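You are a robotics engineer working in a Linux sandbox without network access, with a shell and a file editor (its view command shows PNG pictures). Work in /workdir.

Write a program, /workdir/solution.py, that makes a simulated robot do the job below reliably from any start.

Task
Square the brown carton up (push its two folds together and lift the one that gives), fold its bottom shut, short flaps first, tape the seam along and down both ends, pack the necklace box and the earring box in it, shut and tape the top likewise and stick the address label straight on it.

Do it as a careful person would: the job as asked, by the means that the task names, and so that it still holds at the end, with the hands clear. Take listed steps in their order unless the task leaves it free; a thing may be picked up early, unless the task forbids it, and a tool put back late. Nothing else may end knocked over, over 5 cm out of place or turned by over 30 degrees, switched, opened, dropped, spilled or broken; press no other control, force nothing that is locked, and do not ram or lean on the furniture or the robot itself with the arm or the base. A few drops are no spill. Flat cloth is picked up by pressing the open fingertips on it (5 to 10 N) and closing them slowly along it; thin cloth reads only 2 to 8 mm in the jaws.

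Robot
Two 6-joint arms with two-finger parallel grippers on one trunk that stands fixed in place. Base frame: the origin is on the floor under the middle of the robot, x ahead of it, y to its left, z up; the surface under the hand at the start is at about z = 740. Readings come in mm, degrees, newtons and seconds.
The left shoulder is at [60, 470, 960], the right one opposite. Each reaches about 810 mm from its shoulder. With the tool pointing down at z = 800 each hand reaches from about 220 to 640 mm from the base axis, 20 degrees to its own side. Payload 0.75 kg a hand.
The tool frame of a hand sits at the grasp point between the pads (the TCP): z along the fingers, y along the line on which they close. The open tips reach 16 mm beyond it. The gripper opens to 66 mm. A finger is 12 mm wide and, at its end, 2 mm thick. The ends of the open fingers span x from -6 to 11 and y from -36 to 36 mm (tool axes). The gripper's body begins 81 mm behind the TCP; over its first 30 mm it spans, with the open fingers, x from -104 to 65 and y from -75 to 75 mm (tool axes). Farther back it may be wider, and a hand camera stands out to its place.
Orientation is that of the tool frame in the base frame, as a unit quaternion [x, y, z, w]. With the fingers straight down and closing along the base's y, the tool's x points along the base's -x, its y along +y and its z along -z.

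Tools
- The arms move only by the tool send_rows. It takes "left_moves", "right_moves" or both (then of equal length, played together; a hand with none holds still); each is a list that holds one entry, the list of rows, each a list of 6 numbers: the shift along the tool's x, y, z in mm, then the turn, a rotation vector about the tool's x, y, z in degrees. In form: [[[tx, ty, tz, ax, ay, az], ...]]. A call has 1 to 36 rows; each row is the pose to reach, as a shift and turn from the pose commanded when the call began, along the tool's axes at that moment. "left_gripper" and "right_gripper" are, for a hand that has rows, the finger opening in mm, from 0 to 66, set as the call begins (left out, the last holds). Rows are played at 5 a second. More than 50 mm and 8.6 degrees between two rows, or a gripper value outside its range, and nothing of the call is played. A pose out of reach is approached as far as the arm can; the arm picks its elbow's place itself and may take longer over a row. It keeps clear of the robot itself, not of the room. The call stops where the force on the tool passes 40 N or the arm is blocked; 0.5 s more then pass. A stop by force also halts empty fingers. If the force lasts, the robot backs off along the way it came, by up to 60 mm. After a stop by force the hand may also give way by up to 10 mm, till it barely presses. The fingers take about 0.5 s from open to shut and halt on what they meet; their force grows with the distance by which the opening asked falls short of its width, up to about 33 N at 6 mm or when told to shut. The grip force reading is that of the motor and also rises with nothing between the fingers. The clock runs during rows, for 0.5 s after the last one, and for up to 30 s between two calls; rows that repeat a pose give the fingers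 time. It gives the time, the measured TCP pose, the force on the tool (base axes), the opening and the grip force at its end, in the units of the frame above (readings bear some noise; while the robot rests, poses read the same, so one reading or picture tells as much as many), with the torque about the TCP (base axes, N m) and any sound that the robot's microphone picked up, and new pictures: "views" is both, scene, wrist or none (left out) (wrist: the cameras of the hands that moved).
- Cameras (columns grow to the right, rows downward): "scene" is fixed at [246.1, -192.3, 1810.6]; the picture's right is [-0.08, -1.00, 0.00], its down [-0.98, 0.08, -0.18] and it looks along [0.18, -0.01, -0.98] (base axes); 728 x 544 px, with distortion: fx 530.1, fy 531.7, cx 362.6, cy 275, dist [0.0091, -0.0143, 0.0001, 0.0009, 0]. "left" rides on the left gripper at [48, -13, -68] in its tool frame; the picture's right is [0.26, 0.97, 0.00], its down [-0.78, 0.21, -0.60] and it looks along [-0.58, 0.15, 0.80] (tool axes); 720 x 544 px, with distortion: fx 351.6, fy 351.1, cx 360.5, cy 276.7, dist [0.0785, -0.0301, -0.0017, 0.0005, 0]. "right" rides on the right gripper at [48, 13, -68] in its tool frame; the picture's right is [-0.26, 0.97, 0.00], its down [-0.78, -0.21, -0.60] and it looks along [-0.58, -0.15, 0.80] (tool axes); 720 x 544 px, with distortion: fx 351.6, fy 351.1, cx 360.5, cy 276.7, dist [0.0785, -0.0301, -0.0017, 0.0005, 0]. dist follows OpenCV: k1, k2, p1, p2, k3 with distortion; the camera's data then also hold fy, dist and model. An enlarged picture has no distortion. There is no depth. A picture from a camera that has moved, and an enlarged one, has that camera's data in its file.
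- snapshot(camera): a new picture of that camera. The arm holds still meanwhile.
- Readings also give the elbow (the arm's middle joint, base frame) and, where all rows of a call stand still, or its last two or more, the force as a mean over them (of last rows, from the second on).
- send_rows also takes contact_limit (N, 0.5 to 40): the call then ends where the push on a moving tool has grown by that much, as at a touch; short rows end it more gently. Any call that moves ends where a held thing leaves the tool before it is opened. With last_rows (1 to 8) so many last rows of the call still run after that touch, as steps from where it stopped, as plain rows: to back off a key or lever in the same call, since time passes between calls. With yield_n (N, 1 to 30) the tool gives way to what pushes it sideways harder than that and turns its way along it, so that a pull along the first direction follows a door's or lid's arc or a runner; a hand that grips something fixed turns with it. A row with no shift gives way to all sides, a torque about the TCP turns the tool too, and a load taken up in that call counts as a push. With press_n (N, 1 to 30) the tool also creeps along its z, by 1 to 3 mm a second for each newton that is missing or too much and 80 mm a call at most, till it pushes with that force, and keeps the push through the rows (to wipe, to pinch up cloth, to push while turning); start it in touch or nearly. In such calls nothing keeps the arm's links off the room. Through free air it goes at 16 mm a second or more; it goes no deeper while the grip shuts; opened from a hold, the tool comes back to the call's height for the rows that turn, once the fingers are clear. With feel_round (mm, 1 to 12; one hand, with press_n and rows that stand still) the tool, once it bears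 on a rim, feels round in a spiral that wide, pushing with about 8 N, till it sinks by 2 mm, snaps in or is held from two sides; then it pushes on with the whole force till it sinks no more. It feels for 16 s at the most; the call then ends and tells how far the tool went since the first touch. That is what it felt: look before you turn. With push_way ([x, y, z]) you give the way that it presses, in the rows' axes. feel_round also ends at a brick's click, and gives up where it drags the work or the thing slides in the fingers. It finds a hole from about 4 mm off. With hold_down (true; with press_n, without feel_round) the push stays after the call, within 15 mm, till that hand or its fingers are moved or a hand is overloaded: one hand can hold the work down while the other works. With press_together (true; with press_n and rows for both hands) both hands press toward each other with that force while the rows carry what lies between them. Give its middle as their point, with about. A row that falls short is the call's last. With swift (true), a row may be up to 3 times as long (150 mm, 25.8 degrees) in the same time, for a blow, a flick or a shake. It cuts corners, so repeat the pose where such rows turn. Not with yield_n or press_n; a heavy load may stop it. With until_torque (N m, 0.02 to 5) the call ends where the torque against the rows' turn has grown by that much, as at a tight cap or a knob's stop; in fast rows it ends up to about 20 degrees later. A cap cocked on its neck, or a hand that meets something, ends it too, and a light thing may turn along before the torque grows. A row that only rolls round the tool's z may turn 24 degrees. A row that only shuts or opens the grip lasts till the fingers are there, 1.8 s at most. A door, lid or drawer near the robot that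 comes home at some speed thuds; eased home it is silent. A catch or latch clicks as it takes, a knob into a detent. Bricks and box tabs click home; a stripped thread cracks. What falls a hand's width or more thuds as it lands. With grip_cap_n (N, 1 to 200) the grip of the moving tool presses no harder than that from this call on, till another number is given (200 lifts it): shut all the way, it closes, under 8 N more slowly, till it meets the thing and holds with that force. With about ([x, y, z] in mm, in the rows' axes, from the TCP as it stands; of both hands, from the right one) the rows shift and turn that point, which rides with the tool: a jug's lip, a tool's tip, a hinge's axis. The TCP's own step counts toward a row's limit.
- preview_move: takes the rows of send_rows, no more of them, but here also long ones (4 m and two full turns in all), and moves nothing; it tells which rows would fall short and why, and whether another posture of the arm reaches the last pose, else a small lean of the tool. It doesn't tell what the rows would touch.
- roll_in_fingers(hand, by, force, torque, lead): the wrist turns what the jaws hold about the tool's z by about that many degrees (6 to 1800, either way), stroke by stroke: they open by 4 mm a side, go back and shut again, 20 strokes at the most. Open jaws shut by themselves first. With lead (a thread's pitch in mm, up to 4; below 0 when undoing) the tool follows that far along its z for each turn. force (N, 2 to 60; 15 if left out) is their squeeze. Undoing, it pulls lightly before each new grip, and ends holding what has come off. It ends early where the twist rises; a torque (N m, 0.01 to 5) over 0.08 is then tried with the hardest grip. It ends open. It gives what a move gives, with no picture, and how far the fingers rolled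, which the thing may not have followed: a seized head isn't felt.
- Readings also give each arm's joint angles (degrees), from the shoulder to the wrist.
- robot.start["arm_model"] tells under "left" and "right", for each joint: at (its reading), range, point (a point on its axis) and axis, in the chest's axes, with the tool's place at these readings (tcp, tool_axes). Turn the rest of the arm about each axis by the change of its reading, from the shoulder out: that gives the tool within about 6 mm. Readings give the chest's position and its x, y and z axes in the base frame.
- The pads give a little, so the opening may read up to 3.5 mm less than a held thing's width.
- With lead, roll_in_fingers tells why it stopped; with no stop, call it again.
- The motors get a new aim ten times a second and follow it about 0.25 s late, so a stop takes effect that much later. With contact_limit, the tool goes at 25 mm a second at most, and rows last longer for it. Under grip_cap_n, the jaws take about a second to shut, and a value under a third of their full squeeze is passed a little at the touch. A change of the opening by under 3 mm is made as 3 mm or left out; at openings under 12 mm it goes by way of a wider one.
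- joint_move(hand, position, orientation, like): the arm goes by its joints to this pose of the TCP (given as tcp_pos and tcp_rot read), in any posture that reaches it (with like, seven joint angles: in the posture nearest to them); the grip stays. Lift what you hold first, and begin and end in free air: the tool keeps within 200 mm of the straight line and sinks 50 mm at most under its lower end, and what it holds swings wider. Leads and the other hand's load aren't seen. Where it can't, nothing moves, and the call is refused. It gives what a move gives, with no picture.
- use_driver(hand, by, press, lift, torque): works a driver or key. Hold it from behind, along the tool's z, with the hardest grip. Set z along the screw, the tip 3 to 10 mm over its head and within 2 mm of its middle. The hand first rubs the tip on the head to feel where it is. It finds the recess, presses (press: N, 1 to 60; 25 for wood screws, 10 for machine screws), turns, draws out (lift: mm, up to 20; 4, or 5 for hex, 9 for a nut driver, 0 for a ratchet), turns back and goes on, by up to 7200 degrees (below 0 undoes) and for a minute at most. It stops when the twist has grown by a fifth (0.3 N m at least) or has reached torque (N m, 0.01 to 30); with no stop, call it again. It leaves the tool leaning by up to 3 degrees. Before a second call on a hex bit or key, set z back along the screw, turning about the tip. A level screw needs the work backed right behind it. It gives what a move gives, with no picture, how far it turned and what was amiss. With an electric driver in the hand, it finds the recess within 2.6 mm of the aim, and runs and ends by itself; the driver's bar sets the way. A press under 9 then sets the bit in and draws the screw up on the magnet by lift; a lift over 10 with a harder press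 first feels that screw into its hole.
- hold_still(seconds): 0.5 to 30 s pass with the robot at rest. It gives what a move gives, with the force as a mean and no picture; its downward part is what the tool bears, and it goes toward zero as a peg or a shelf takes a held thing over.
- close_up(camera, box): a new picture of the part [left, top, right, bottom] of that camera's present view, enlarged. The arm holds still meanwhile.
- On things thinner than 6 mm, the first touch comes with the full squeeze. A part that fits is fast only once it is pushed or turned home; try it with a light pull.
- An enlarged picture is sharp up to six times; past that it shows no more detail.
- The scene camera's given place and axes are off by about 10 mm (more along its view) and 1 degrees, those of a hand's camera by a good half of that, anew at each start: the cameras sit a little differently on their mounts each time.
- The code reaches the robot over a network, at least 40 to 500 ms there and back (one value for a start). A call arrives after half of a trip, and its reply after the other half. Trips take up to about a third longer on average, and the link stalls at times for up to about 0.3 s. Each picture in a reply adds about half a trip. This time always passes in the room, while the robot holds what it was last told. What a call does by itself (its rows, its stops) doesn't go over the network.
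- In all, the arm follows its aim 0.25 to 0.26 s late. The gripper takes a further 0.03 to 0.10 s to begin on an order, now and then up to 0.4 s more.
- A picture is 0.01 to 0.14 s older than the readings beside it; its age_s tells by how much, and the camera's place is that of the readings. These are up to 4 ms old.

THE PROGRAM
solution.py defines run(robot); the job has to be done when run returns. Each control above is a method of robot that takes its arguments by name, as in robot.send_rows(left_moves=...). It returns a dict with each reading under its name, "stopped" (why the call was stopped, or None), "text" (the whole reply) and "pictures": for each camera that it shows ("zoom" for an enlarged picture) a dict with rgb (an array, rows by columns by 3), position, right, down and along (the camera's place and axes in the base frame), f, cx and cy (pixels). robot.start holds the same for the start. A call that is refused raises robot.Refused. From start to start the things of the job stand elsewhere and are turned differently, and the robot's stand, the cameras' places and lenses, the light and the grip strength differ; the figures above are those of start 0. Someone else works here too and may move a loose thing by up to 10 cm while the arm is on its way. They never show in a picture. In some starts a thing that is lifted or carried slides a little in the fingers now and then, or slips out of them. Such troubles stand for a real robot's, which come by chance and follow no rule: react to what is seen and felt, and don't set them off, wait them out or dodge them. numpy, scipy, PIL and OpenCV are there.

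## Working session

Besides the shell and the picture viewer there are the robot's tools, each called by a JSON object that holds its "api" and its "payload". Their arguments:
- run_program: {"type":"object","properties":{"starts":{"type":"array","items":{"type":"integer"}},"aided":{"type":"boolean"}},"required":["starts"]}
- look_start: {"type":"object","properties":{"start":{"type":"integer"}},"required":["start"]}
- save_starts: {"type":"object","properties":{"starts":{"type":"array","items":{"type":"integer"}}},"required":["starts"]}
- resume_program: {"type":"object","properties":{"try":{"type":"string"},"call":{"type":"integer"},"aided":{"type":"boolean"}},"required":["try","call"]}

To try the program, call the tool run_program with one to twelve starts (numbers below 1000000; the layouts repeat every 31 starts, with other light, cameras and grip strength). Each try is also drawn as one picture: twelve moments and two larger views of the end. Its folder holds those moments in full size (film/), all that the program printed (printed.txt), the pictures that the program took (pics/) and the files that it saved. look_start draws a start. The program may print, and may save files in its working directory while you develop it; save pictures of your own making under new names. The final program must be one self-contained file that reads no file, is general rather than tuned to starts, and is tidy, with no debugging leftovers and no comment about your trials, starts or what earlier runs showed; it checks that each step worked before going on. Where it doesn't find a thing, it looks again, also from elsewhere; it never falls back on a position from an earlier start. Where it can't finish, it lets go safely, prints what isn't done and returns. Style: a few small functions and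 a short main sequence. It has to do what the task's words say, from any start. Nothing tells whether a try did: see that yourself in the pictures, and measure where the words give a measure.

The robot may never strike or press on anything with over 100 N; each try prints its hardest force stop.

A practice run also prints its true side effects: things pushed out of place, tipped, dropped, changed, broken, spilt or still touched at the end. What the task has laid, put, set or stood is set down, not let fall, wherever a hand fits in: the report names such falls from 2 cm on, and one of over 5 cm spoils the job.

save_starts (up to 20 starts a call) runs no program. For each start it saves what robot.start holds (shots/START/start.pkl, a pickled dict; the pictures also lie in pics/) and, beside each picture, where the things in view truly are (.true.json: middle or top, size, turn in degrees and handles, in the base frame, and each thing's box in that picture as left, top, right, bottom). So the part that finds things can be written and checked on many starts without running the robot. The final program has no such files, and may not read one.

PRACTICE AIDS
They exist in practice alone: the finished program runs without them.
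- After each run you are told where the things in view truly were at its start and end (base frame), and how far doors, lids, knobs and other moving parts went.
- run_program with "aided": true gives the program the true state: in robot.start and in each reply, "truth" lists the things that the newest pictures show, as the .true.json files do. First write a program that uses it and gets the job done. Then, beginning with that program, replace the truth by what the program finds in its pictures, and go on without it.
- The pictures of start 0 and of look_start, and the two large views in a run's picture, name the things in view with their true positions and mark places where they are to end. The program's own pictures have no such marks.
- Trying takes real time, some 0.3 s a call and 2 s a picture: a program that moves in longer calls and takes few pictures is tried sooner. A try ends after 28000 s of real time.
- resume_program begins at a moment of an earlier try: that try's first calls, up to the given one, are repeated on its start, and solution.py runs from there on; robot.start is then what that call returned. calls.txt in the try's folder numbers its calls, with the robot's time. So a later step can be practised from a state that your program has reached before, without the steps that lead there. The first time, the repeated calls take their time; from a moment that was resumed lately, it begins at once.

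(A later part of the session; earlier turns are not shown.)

View /workdir/pics/a.png

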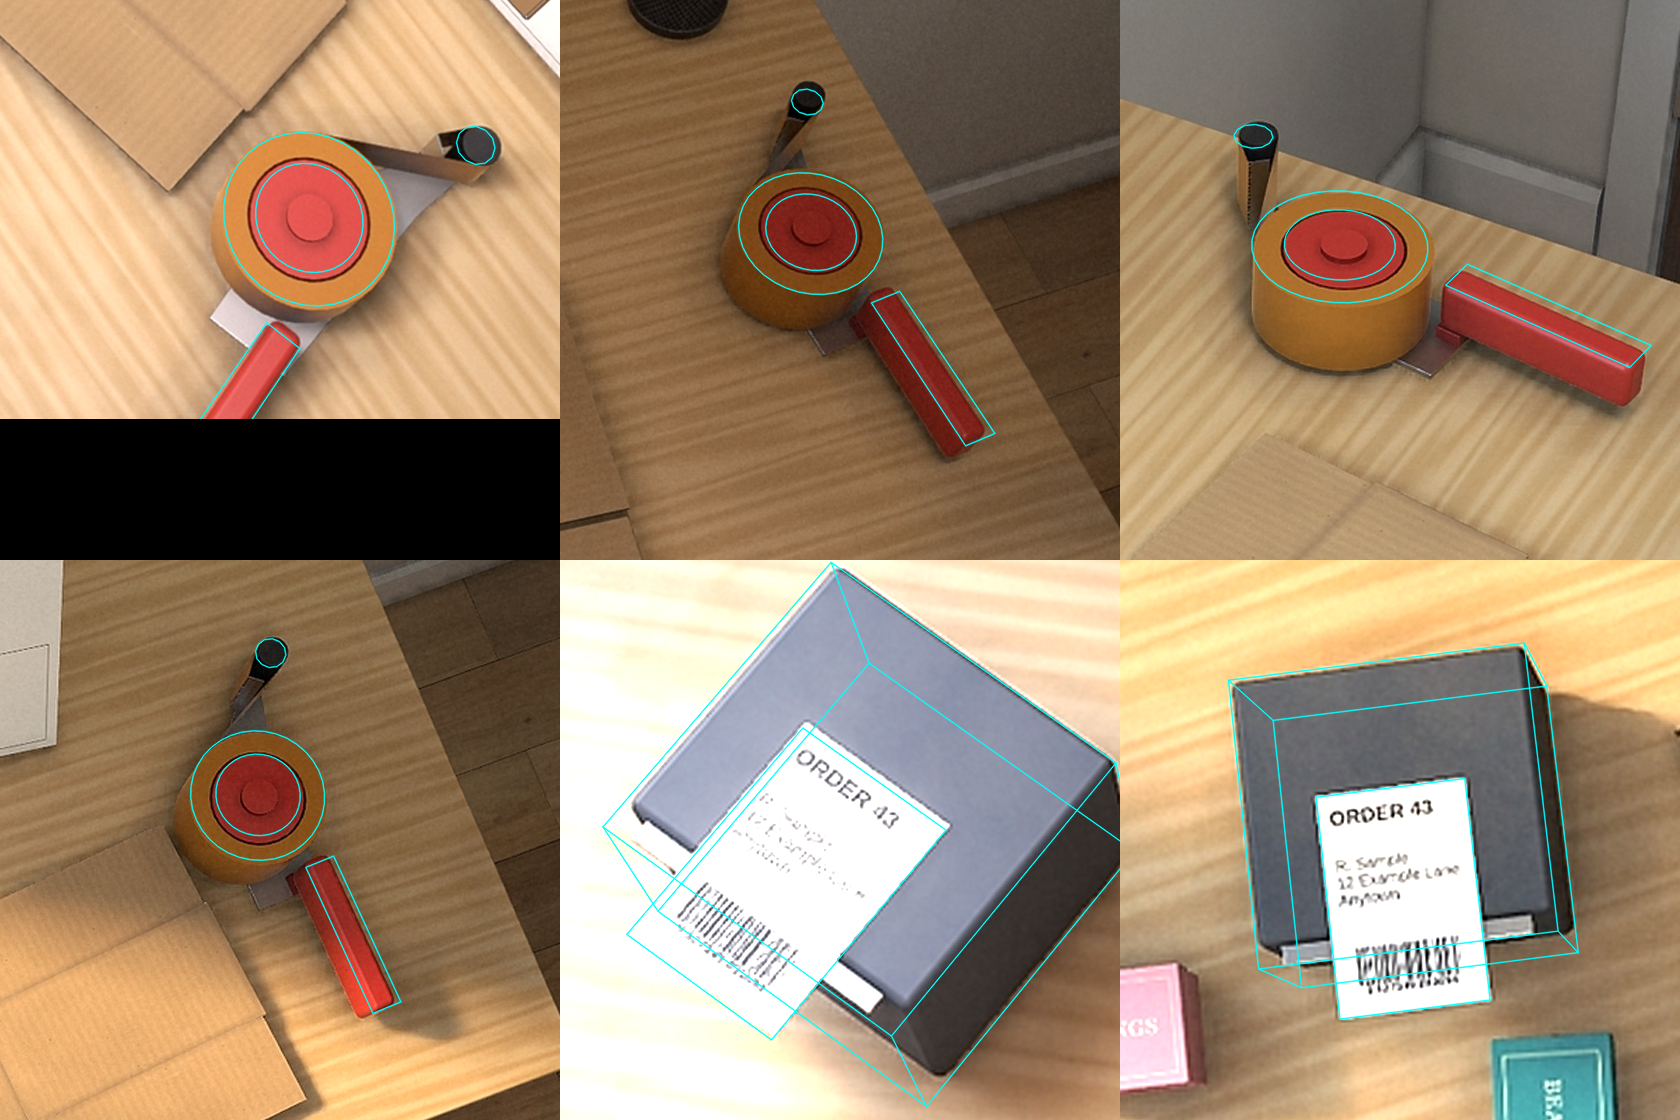

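```bash
cd /workdir; ls; ls src dev; cat mks; wc -l src/*
```

```text
__pycache__
dev
mk
mks
mont.py
pics
runs
shots
show
solution.py
src
start0
summ.py
dev:
cal1.py
cal2.py
cal3.py
caldata.pkl
calib.py
col.py
colstat.py
e1.py
e10.py
e11.py
e12.py
e13.py
e14.py
e15.py
e16.py
e17.py
e18.py
e19.py
e2.py
e20.py
e21.py
e22.py
e23.py
e24.py
e25.py
e26.py
e27.py
e28.py
e29.py
e3.py
e30.py
e31.py
e32.py
e33.py
e34.py
e35.py
e36.py
e37.py
e38.py
e39.py
e4.py
e40.py
e41.py
e42.py
e43.py
e44.py
e45.py
e46.py
e47.py
e48.py
e49.py
e5.py
e50.py
e51.py
e52.py
e53.py
e6.py
e7.py
e8.py
e9.py
id.py
id2.py
k1.py
k2.py
k3.py
k4.py
k5.py
k6.py
k7.py
lay.py
leaf.png
lib0.py
lib1.py
p1.py
p2.py
p3.py
p4.py
t_cal.py
tools.py
vis0.py
vw.py

src:
dv_hooks.py
dv_survey.py
s1_geometry.py
s2_robot.py
s3_room.py
s4_calib.py
s5_vision.py
#!/bin/sh
cd /workdir; cat src/s[0-9]_*.py $(for f in "$@"; do echo src/dv_$f.py; done) > solution.py; python3 -m py_compile solution.py
   28 src/dv_hooks.py
   20 src/dv_survey.py
  188 src/s1_geometry.py
  191 src/s2_robot.py
  189 src/s3_room.py
  127 src/s4_calib.py
  187 src/s5_vision.py
  930 total
```

```bash
cd /workdir; cat src/s1_geometry.py src/s2_robot.py
```

```text
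"""Square a flat carton, tape its bottom, pack two boxes, tape its top and label it.

Lengths are in mm, angles in degrees, forces in newtons. A pose is (position, rotation matrix) in the base frame.
"""
import itertools

import cv2
import numpy as np
from scipy.optimize import least_squares, minimize
from scipy.spatial.transform import Rotation

X, Y, Z = np.eye(3)
TABLE = 740


class Trouble(Exception):
    """A step can't go on as planned."""


class NoWay(Trouble):
    """An arm can't reach a pose, or not without touching something."""


class Dropped(Trouble):
    """What a hand held has left its fingers."""


# ---------------------------------------------------------------- geometry

def sin(deg):
    return np.sin(np.radians(deg))


def cos(deg):
    return np.cos(np.radians(deg))


def wrap(deg, period=360):
    return (deg + period / 2) % period - period / 2


def norm(v):
    return np.linalg.norm(v)


def unit(v):
    return np.asarray(v, float) / norm(v)


def heading(v):
    return np.degrees(np.arctan2(v[1], v[0]))


def cross(a, b):
    return np.array([a[1] * b[2] - a[2] * b[1], a[2] * b[0] - a[0] * b[2], a[0] * b[1] - a[1] * b[0]])


def rx(deg):
    c, s = cos(deg), sin(deg)
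    return np.array([[1, 0, 0], [0, c, -s], [0, s, c]])


def ry(deg):
    c, s = cos(deg), sin(deg)
    return np.array([[c, 0, s], [0, 1, 0], [-s, 0, c]])


def rz(deg):
    c, s = cos(deg), sin(deg)
    return np.array([[c, -s, 0], [s, c, 0], [0, 0, 1]])


def frame(z, y):
    """Axes with this z, and a y as near to the given one as can be."""
    z = unit(z)
    y = unit(y - z * np.dot(y, z))
    return np.column_stack([cross(y, z), y, z])


def angle_between(A, B):
    return np.degrees(np.arccos(np.clip((np.sum(A * B) - 1) / 2, -1, 1)))


def turn_between(A, B):
    return Rotation.from_matrix(A.T @ B).as_rotvec()


def between(a, b, t):
    return a[0] + (b[0] - a[0]) * t, a[1] @ Rotation.from_rotvec(turn_between(a[1], b[1]) * t).as_matrix()


def shifted(pose, by):
    return pose[0] + by, pose[1]


def wrench(force, lever):
    return np.r_[force, cross(lever, force) / 1000]


DOWN = frame(-Z, Y)


def aimed(bearing, dip, roll=0):
    """A tool that points along the bearing and dips. Without roll it closes level and its motor is on top."""
    return rz(bearing) @ ry(dip - 90) @ DOWN @ rz(roll)


def tip_at(point, R, force=np.zeros(3), side=0):
    """Pose that puts the fingertips' end at the point, with the load of a force that acts on them there."""
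    lever = R @ [4, side, 16]
    return point - lever, R, wrench(force, lever)


# ---------------------------------------------------------------- the arms' kinematics

SIDE = {'left': 1, 'right': -1}
UPPER_ARM, FOREARM, HAND = 305.9, 300.0, 199.8
LOWEST, HIGHEST = np.array([[-175., -104, 2, -175, -105, -175], [175, 70, 178, 175, 126, 175]])
FLANGE = ry(90)


def other(hand):
    return 'left' if hand == 'right' else 'right'


def shoulder(hand):
    return np.array([60., 470 * SIDE[hand], 960])


def chain(hand, q):
    """The tool's pose, the joints' axes and a point on each."""
    s, base = SIDE[hand], shoulder(hand)
    turret = rz(-s * q[0])
    elbow = base + turret @ ry(q[1] - 78.75)[:, 0] * UPPER_ARM
    fore = turret @ ry(q[1] + q[2] - 90)
    wrist = elbow + fore[:, 0] * FOREARM
    fork = fore @ rx(-s * q[3])
    R = fork @ ry(q[4]) @ rx(-s * q[5]) @ FLANGE
    axes = np.array([-s * Z, turret[:, 1], turret[:, 1], -s * fore[:, 0], fork[:, 1], -s * R[:, 2]])
    return wrist + R[:, 2] * HAND, R, axes, np.array([base, base, elbow, wrist, wrist, wrist])


def forward(hand, q):
    return chain(hand, q)[:2]


def postures(hand, p, R):
    """The joint angles that reach a pose, with the wrist bent either way."""
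    s = SIDE[hand]
    w = p - R[:, 2] * HAND - shoulder(hand)
    d = norm(w)
    if not 20 < d < UPPER_ARM + FOREARM - .5:
        return []
    bearing, rise = heading(w), np.degrees(np.arcsin(w[2] / d))
    upper = rise + np.degrees(np.arccos((UPPER_ARM ** 2 + d * d - FOREARM ** 2) / (2 * UPPER_ARM * d)))
    fore = rise - np.degrees(np.arccos((FOREARM ** 2 + d * d - UPPER_ARM ** 2) / (2 * FOREARM * d)))
    M = (rz(bearing) @ ry(-fore)).T @ R @ FLANGE.T
    a, b, c = heading([-M[2, 0], M[1, 0]]), np.degrees(np.arccos(np.clip(M[0, 0], -1, 1))), heading([M[0, 2], M[0, 1]])
    arm = [-s * bearing, 78.75 - upper, 11.25 + upper - fore]
    return [np.array(arm + [wrap(-s * (a + k)), sign * b, wrap(-s * (c + k))]) for k, sign in ((0, 1), (180, -1))]


def inverse(hand, pose, near):
    return min(postures(hand, *pose[:2]), key=lambda q: np.abs(q - near).sum(), default=None)


def joint_margin(q):
    return -99 if q is None else min((q - LOWEST).min(), (HIGHEST - q).min(), q[2] - 12)


SAG = np.array([0, -.22, -.11, -.67, -.66, 0])
GIVE = np.array([.18, .18, .2, .75, .75, 2.3])
FRICTION, LOAD_FRICTION = np.array([[.17, .49, .12, .14, .17, .15], [0, .09, .09, 0, 0, 0]])


def joint_lag(hand, q, way, load):
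    """How far the soft joints must be told beyond q, given the way they last moved and the load on the tool."""
    p, R, axes, points = chain(hand, q)
    _, _, elbow, wrist = points[:4]
    masses = ((.8, (points[0] + elbow) / 2, 2), (.3, elbow * .7 + wrist * .3, 3), (.4, elbow * .2 + wrist * .8, 4),
              (.15, wrist + R[:, 2] * 50, 5), (.55, p - R @ [10, 0, 105], 6))
    own = np.zeros(6)
    for mass, place, count in masses:
        own[:count] += mass * .00981 * (np.cross(place - points, -Z) * axes).sum(1)[:count]
    extra = np.cross(axes, p - points) @ load[:3] / 1000 + axes @ load[3:]
    return SAG * own - GIVE * extra + way * (FRICTION + LOAD_FRICTION * np.abs(own + extra))


# ---------------------------------------------------------------- moving and looking

class Arm:
    """An arm in true poses: its readings and commands are corrected for joint offsets, sag and friction."""

    def __init__(self, hand):
        self.hand, self.command = hand, None
        self.offsets, self.mount, self.bias, self.way, self.load = np.zeros((5, 6))
        self.weight, self.weight_at = 0, np.zeros(3)

    def read(self, reply):
        hand = self.hand
        self.told = np.array(reply[hand + '_tcp_pos']), Rotation.from_quat(reply[hand + '_tcp_rot']).as_matrix()
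        coarse = np.delete(np.array(reply[hand + '_joint angles'], float), 2)
        fine = inverse(hand, self.told, coarse)
        self.q = (fine if fine is not None and np.abs(fine - coarse).max() < 1 else coarse) + self.offsets
        self.opening = reply[hand + '_opening']

    @property
    def pose(self):
        return forward(self.hand, self.q)

    @property
    def aim(self):
        return forward(self.hand, self.goal)

    def order(self, q, load=np.zeros(6)):
        """Make q the goal and give the pose to command for it."""
        self.way = np.clip(self.way + (q - self.goal) / .15, -1, 1)
        self.goal, self.load = q, load
        load = load + wrench(-Z * self.weight, self.aim[1] @ self.weight_at)
        return forward(self.hand, q - self.offsets + joint_lag(self.hand, q, self.way, load) + self.bias)


class Bot:
    """Both arms, the cameras and the microphone."""

    def __init__(self, robot):
        self.robot, self.sounds, self.scene_error = robot, [], np.zeros(6)
        self.arms = {hand: Arm(hand) for hand in SIDE}
        self.left, self.right = self.arms.values()
        for arm in self.arms.values():
            arm.read(robot.start)

    def call(self, control, **arguments):
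        try:
            reply = getattr(self.robot, control)(**arguments)
        except self.robot.Refused as refusal:
            raise NoWay(f'{control} was refused: {refusal}') from None
        if 'left_tcp_pos' in reply:
            for arm in self.arms.values():
                arm.read(reply)
        self.sounds += (reply.get('heard') or '').replace(',', ' ').split()
        return reply

    def jump(self, hand, q=None):
        """Go to q by the joints, or stay. Afterwards the commanded pose is known."""
        arm = self.arms[hand]
        arm.goal, arm.bias = arm.q, np.zeros(6)
        q = arm.q if q is None else q
        p, R = arm.command = arm.order(q)
        try:
            self.call('joint_move', hand=hand, position=p.tolist(), like=np.insert(q - arm.offsets, 2, 0).tolist(),
                      orientation=Rotation.from_matrix(R).as_quat().tolist())
        except NoWay:
            arm.goal, arm.command = arm.q, arm.told

    def play(self, commands, grips=None):
        """Send commanded poses, a list for each hand that moves, in rows that the robot accepts."""
        rows = {hand: [self.arms[hand].command] for hand in commands}
        for step in zip(*commands.values()):
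            pairs = [(row[-1], pose) for row, pose in zip(rows.values(), step)]
            parts = 1 + int(max(max(norm(a[0] - b[0]) / 48, angle_between(a[1], b[1]) / 8.2) for a, b in pairs))
            for row, (a, b) in zip(rows.values(), pairs):
                row += [between(a, b, (k + 1) / parts) for k in range(parts)]
        for first in range(1, max(map(len, rows.values())), 36):
            arguments = {hand + '_gripper': opening for hand, opening in (grips or {}).items()}
            for hand, row in rows.items():
                (p0, R0), poses = self.arms[hand].command, row[first:first + 36]
                arguments[hand + '_moves'] = [[[*R0.T @ (p - p0), *np.degrees(turn_between(R0, R))] for p, R in poses]]
            try:
                stop = self.call('send_rows', **arguments)['stopped']
            except NoWay as refusal:
                stop = str(refusal)
            if stop:
                for hand in SIDE:
                    self.jump(hand)
                raise (Dropped if 'left the tool' in stop else Trouble)(stop.split(';')[0])
            for hand, row in rows.items():
                self.arms[hand].command = row[first:first + 36][-1]

    def follow(self, paths, speed=20, turn=5):
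        """Move straight through poses, at so many mm and degrees a row. A pose's third part is its expected load."""
        last = {hand: (*self.arms[hand].aim, self.arms[hand].load, self.arms[hand].goal) for hand in paths}
        steps = {hand: [] for hand in paths}
        for stage in zip(*paths.values()):
            pairs = [(last[hand], (*pose, np.zeros(6))[:3]) for hand, pose in zip(paths, stage)]
            parts = max(max(norm(a[0] - b[0]) / speed, angle_between(a[1], b[1]) / turn, norm(a[2] - b[2]) / 2)
                        for a, b in pairs)
            for hand, (a, b) in zip(paths, pairs):
                q = a[3]
                for t in np.linspace(0, 1, int(parts) + 2)[1:]:
                    q = inverse(hand, between(a, b, t), q)
                    if q is None or (q < LOWEST).any() or (q > HIGHEST).any():
                        raise NoWay(f'the {hand} hand does not reach {b[0].round()}')
                    steps[hand].append((q, a[2] + (b[2] - a[2]) * t))
                last[hand] = (*b, q)
        self.play({hand: [self.arms[hand].order(*step) for step in way] for hand, way in steps.items()})

    def go(self, hand, *poses, **pace):
        self.follow({hand: poses}, **pace)

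    def swing(self, goals, grips=None):
        """Move each hand's joints evenly to its goal."""
        rows = 1
        for hand, q in goals.items():
            poses = [forward(hand, step) for step in np.linspace(self.arms[hand].goal, q, 13)]
            rows = max(rows, *(12 * max(norm(a[0] - b[0]) / 34, angle_between(a[1], b[1]) / 6.5)
                               for a, b in zip(poses, poses[1:])))
        ways = {hand: [*np.linspace(self.arms[hand].goal, q, int(rows) + 2)[1:], q] for hand, q in goals.items()}
        self.play({hand: [self.arms[hand].order(q) for q in way] for hand, way in ways.items()}, grips)

    def grip(self, hand, opening):
        self.play({hand: [self.arms[hand].command] * 2}, {hand: opening})

    def wait(self, seconds):
        self.call('hold_still', seconds=seconds)

    def settle(self, hand, within=1.2):
        """In free air, take out what the joints still lack of their goal."""
        arm = self.arms[hand]
        for _ in range(3):
            miss = arm.goal - arm.q
            if norm(arm.aim[0] - arm.pose[0]) < within and np.abs(miss).max() < .6:
                return
            large = np.abs(miss) > .06
            arm.bias = arm.bias + np.where(large & (miss * arm.way > 0), miss * .9, 0)
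            arm.way = np.where(large, np.sign(miss), arm.way)
            self.play({hand: [arm.order(arm.goal, arm.load)] * 2})

    def view(self, camera='scene', box=None):
        if box is None:
            picture = self.call('snapshot', camera=camera)['pictures'][camera]
        else:
            picture = self.call('close_up', camera=camera, box=[int(v) for v in box])['pictures']['zoom']
        arm = self.arms.get(camera)
        view = View(picture, camera, arm and arm.q - arm.offsets)
        view.eye = view.corrected(*((arm.offsets, arm.mount) if arm else (None, self.scene_error)))
        view.arms = {hand: (arm.q, arm.opening) for hand, arm in self.arms.items()}
        return view


class View:
    """A picture, freed of distortion, and its camera. The eye is the camera's true place and axes."""

    def __init__(self, picture, camera, q):
        self.camera, self.q = camera, q
        self.K = np.array([[picture['f'], 0, picture['cx']], [0, picture.get('fy', picture['f']), picture['cy']], Z])
        self.rgb = cv2.undistort(picture['rgb'], self.K, np.array(picture.get('dist', np.zeros(5)), float))
        self.size = np.array(self.rgb.shape[1::-1])
        axes = Rotation.from_matrix(np.column_stack([picture[k] for k in ('right', 'down', 'along')])).as_matrix()
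        self.eye = self.told = np.array(picture['position'], float), axes

    def corrected(self, offsets, mount):
        place, axes = self.told
        if self.q is None:
            return place + mount[:3], Rotation.from_rotvec(np.radians(mount[3:])).as_matrix() @ axes
        (p0, R0), (p1, R1) = forward(self.camera, self.q), forward(self.camera, self.q + offsets)
        return p1 + R1 @ (R0.T @ (place - p0) + mount[:3]), R1 @ rx(mount[3]) @ ry(mount[4]) @ R0.T @ axes

    def pixels(self, points, eye=None):
        place, axes = eye or self.eye
        seen = (np.asarray(points, float) - place) @ axes @ self.K.T
        return np.clip(seen[..., :2] / np.maximum(seen[..., 2:], 1e-3), -1e4, 1e4)

    def rays(self, pixels, eye=None):
        return np.column_stack([pixels, np.ones(len(pixels))]) @ np.linalg.inv(self.K).T @ (eye or self.eye)[1].T

    def on_plane(self, pixels, point, normal=Z, eye=None):
        place, rays = (eye or self.eye)[0], self.rays(pixels, eye)
        return place + rays * ((point - place) @ normal / (rays @ normal))[:, None]

    def sample(self, points, image=None):
        """The picture, or a map of its size, at a grid of points in the room."""
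        return cv2.remap(self.rgb if image is None else image, self.pixels(points).astype(np.float32), None, cv2.INTER_LINEAR)

    def box_round(self, points):
        uv = self.pixels(points)
        return np.r_[np.clip(uv.min(0), 0, self.size - 40), np.clip(uv.max(0), 40, self.size)]
```

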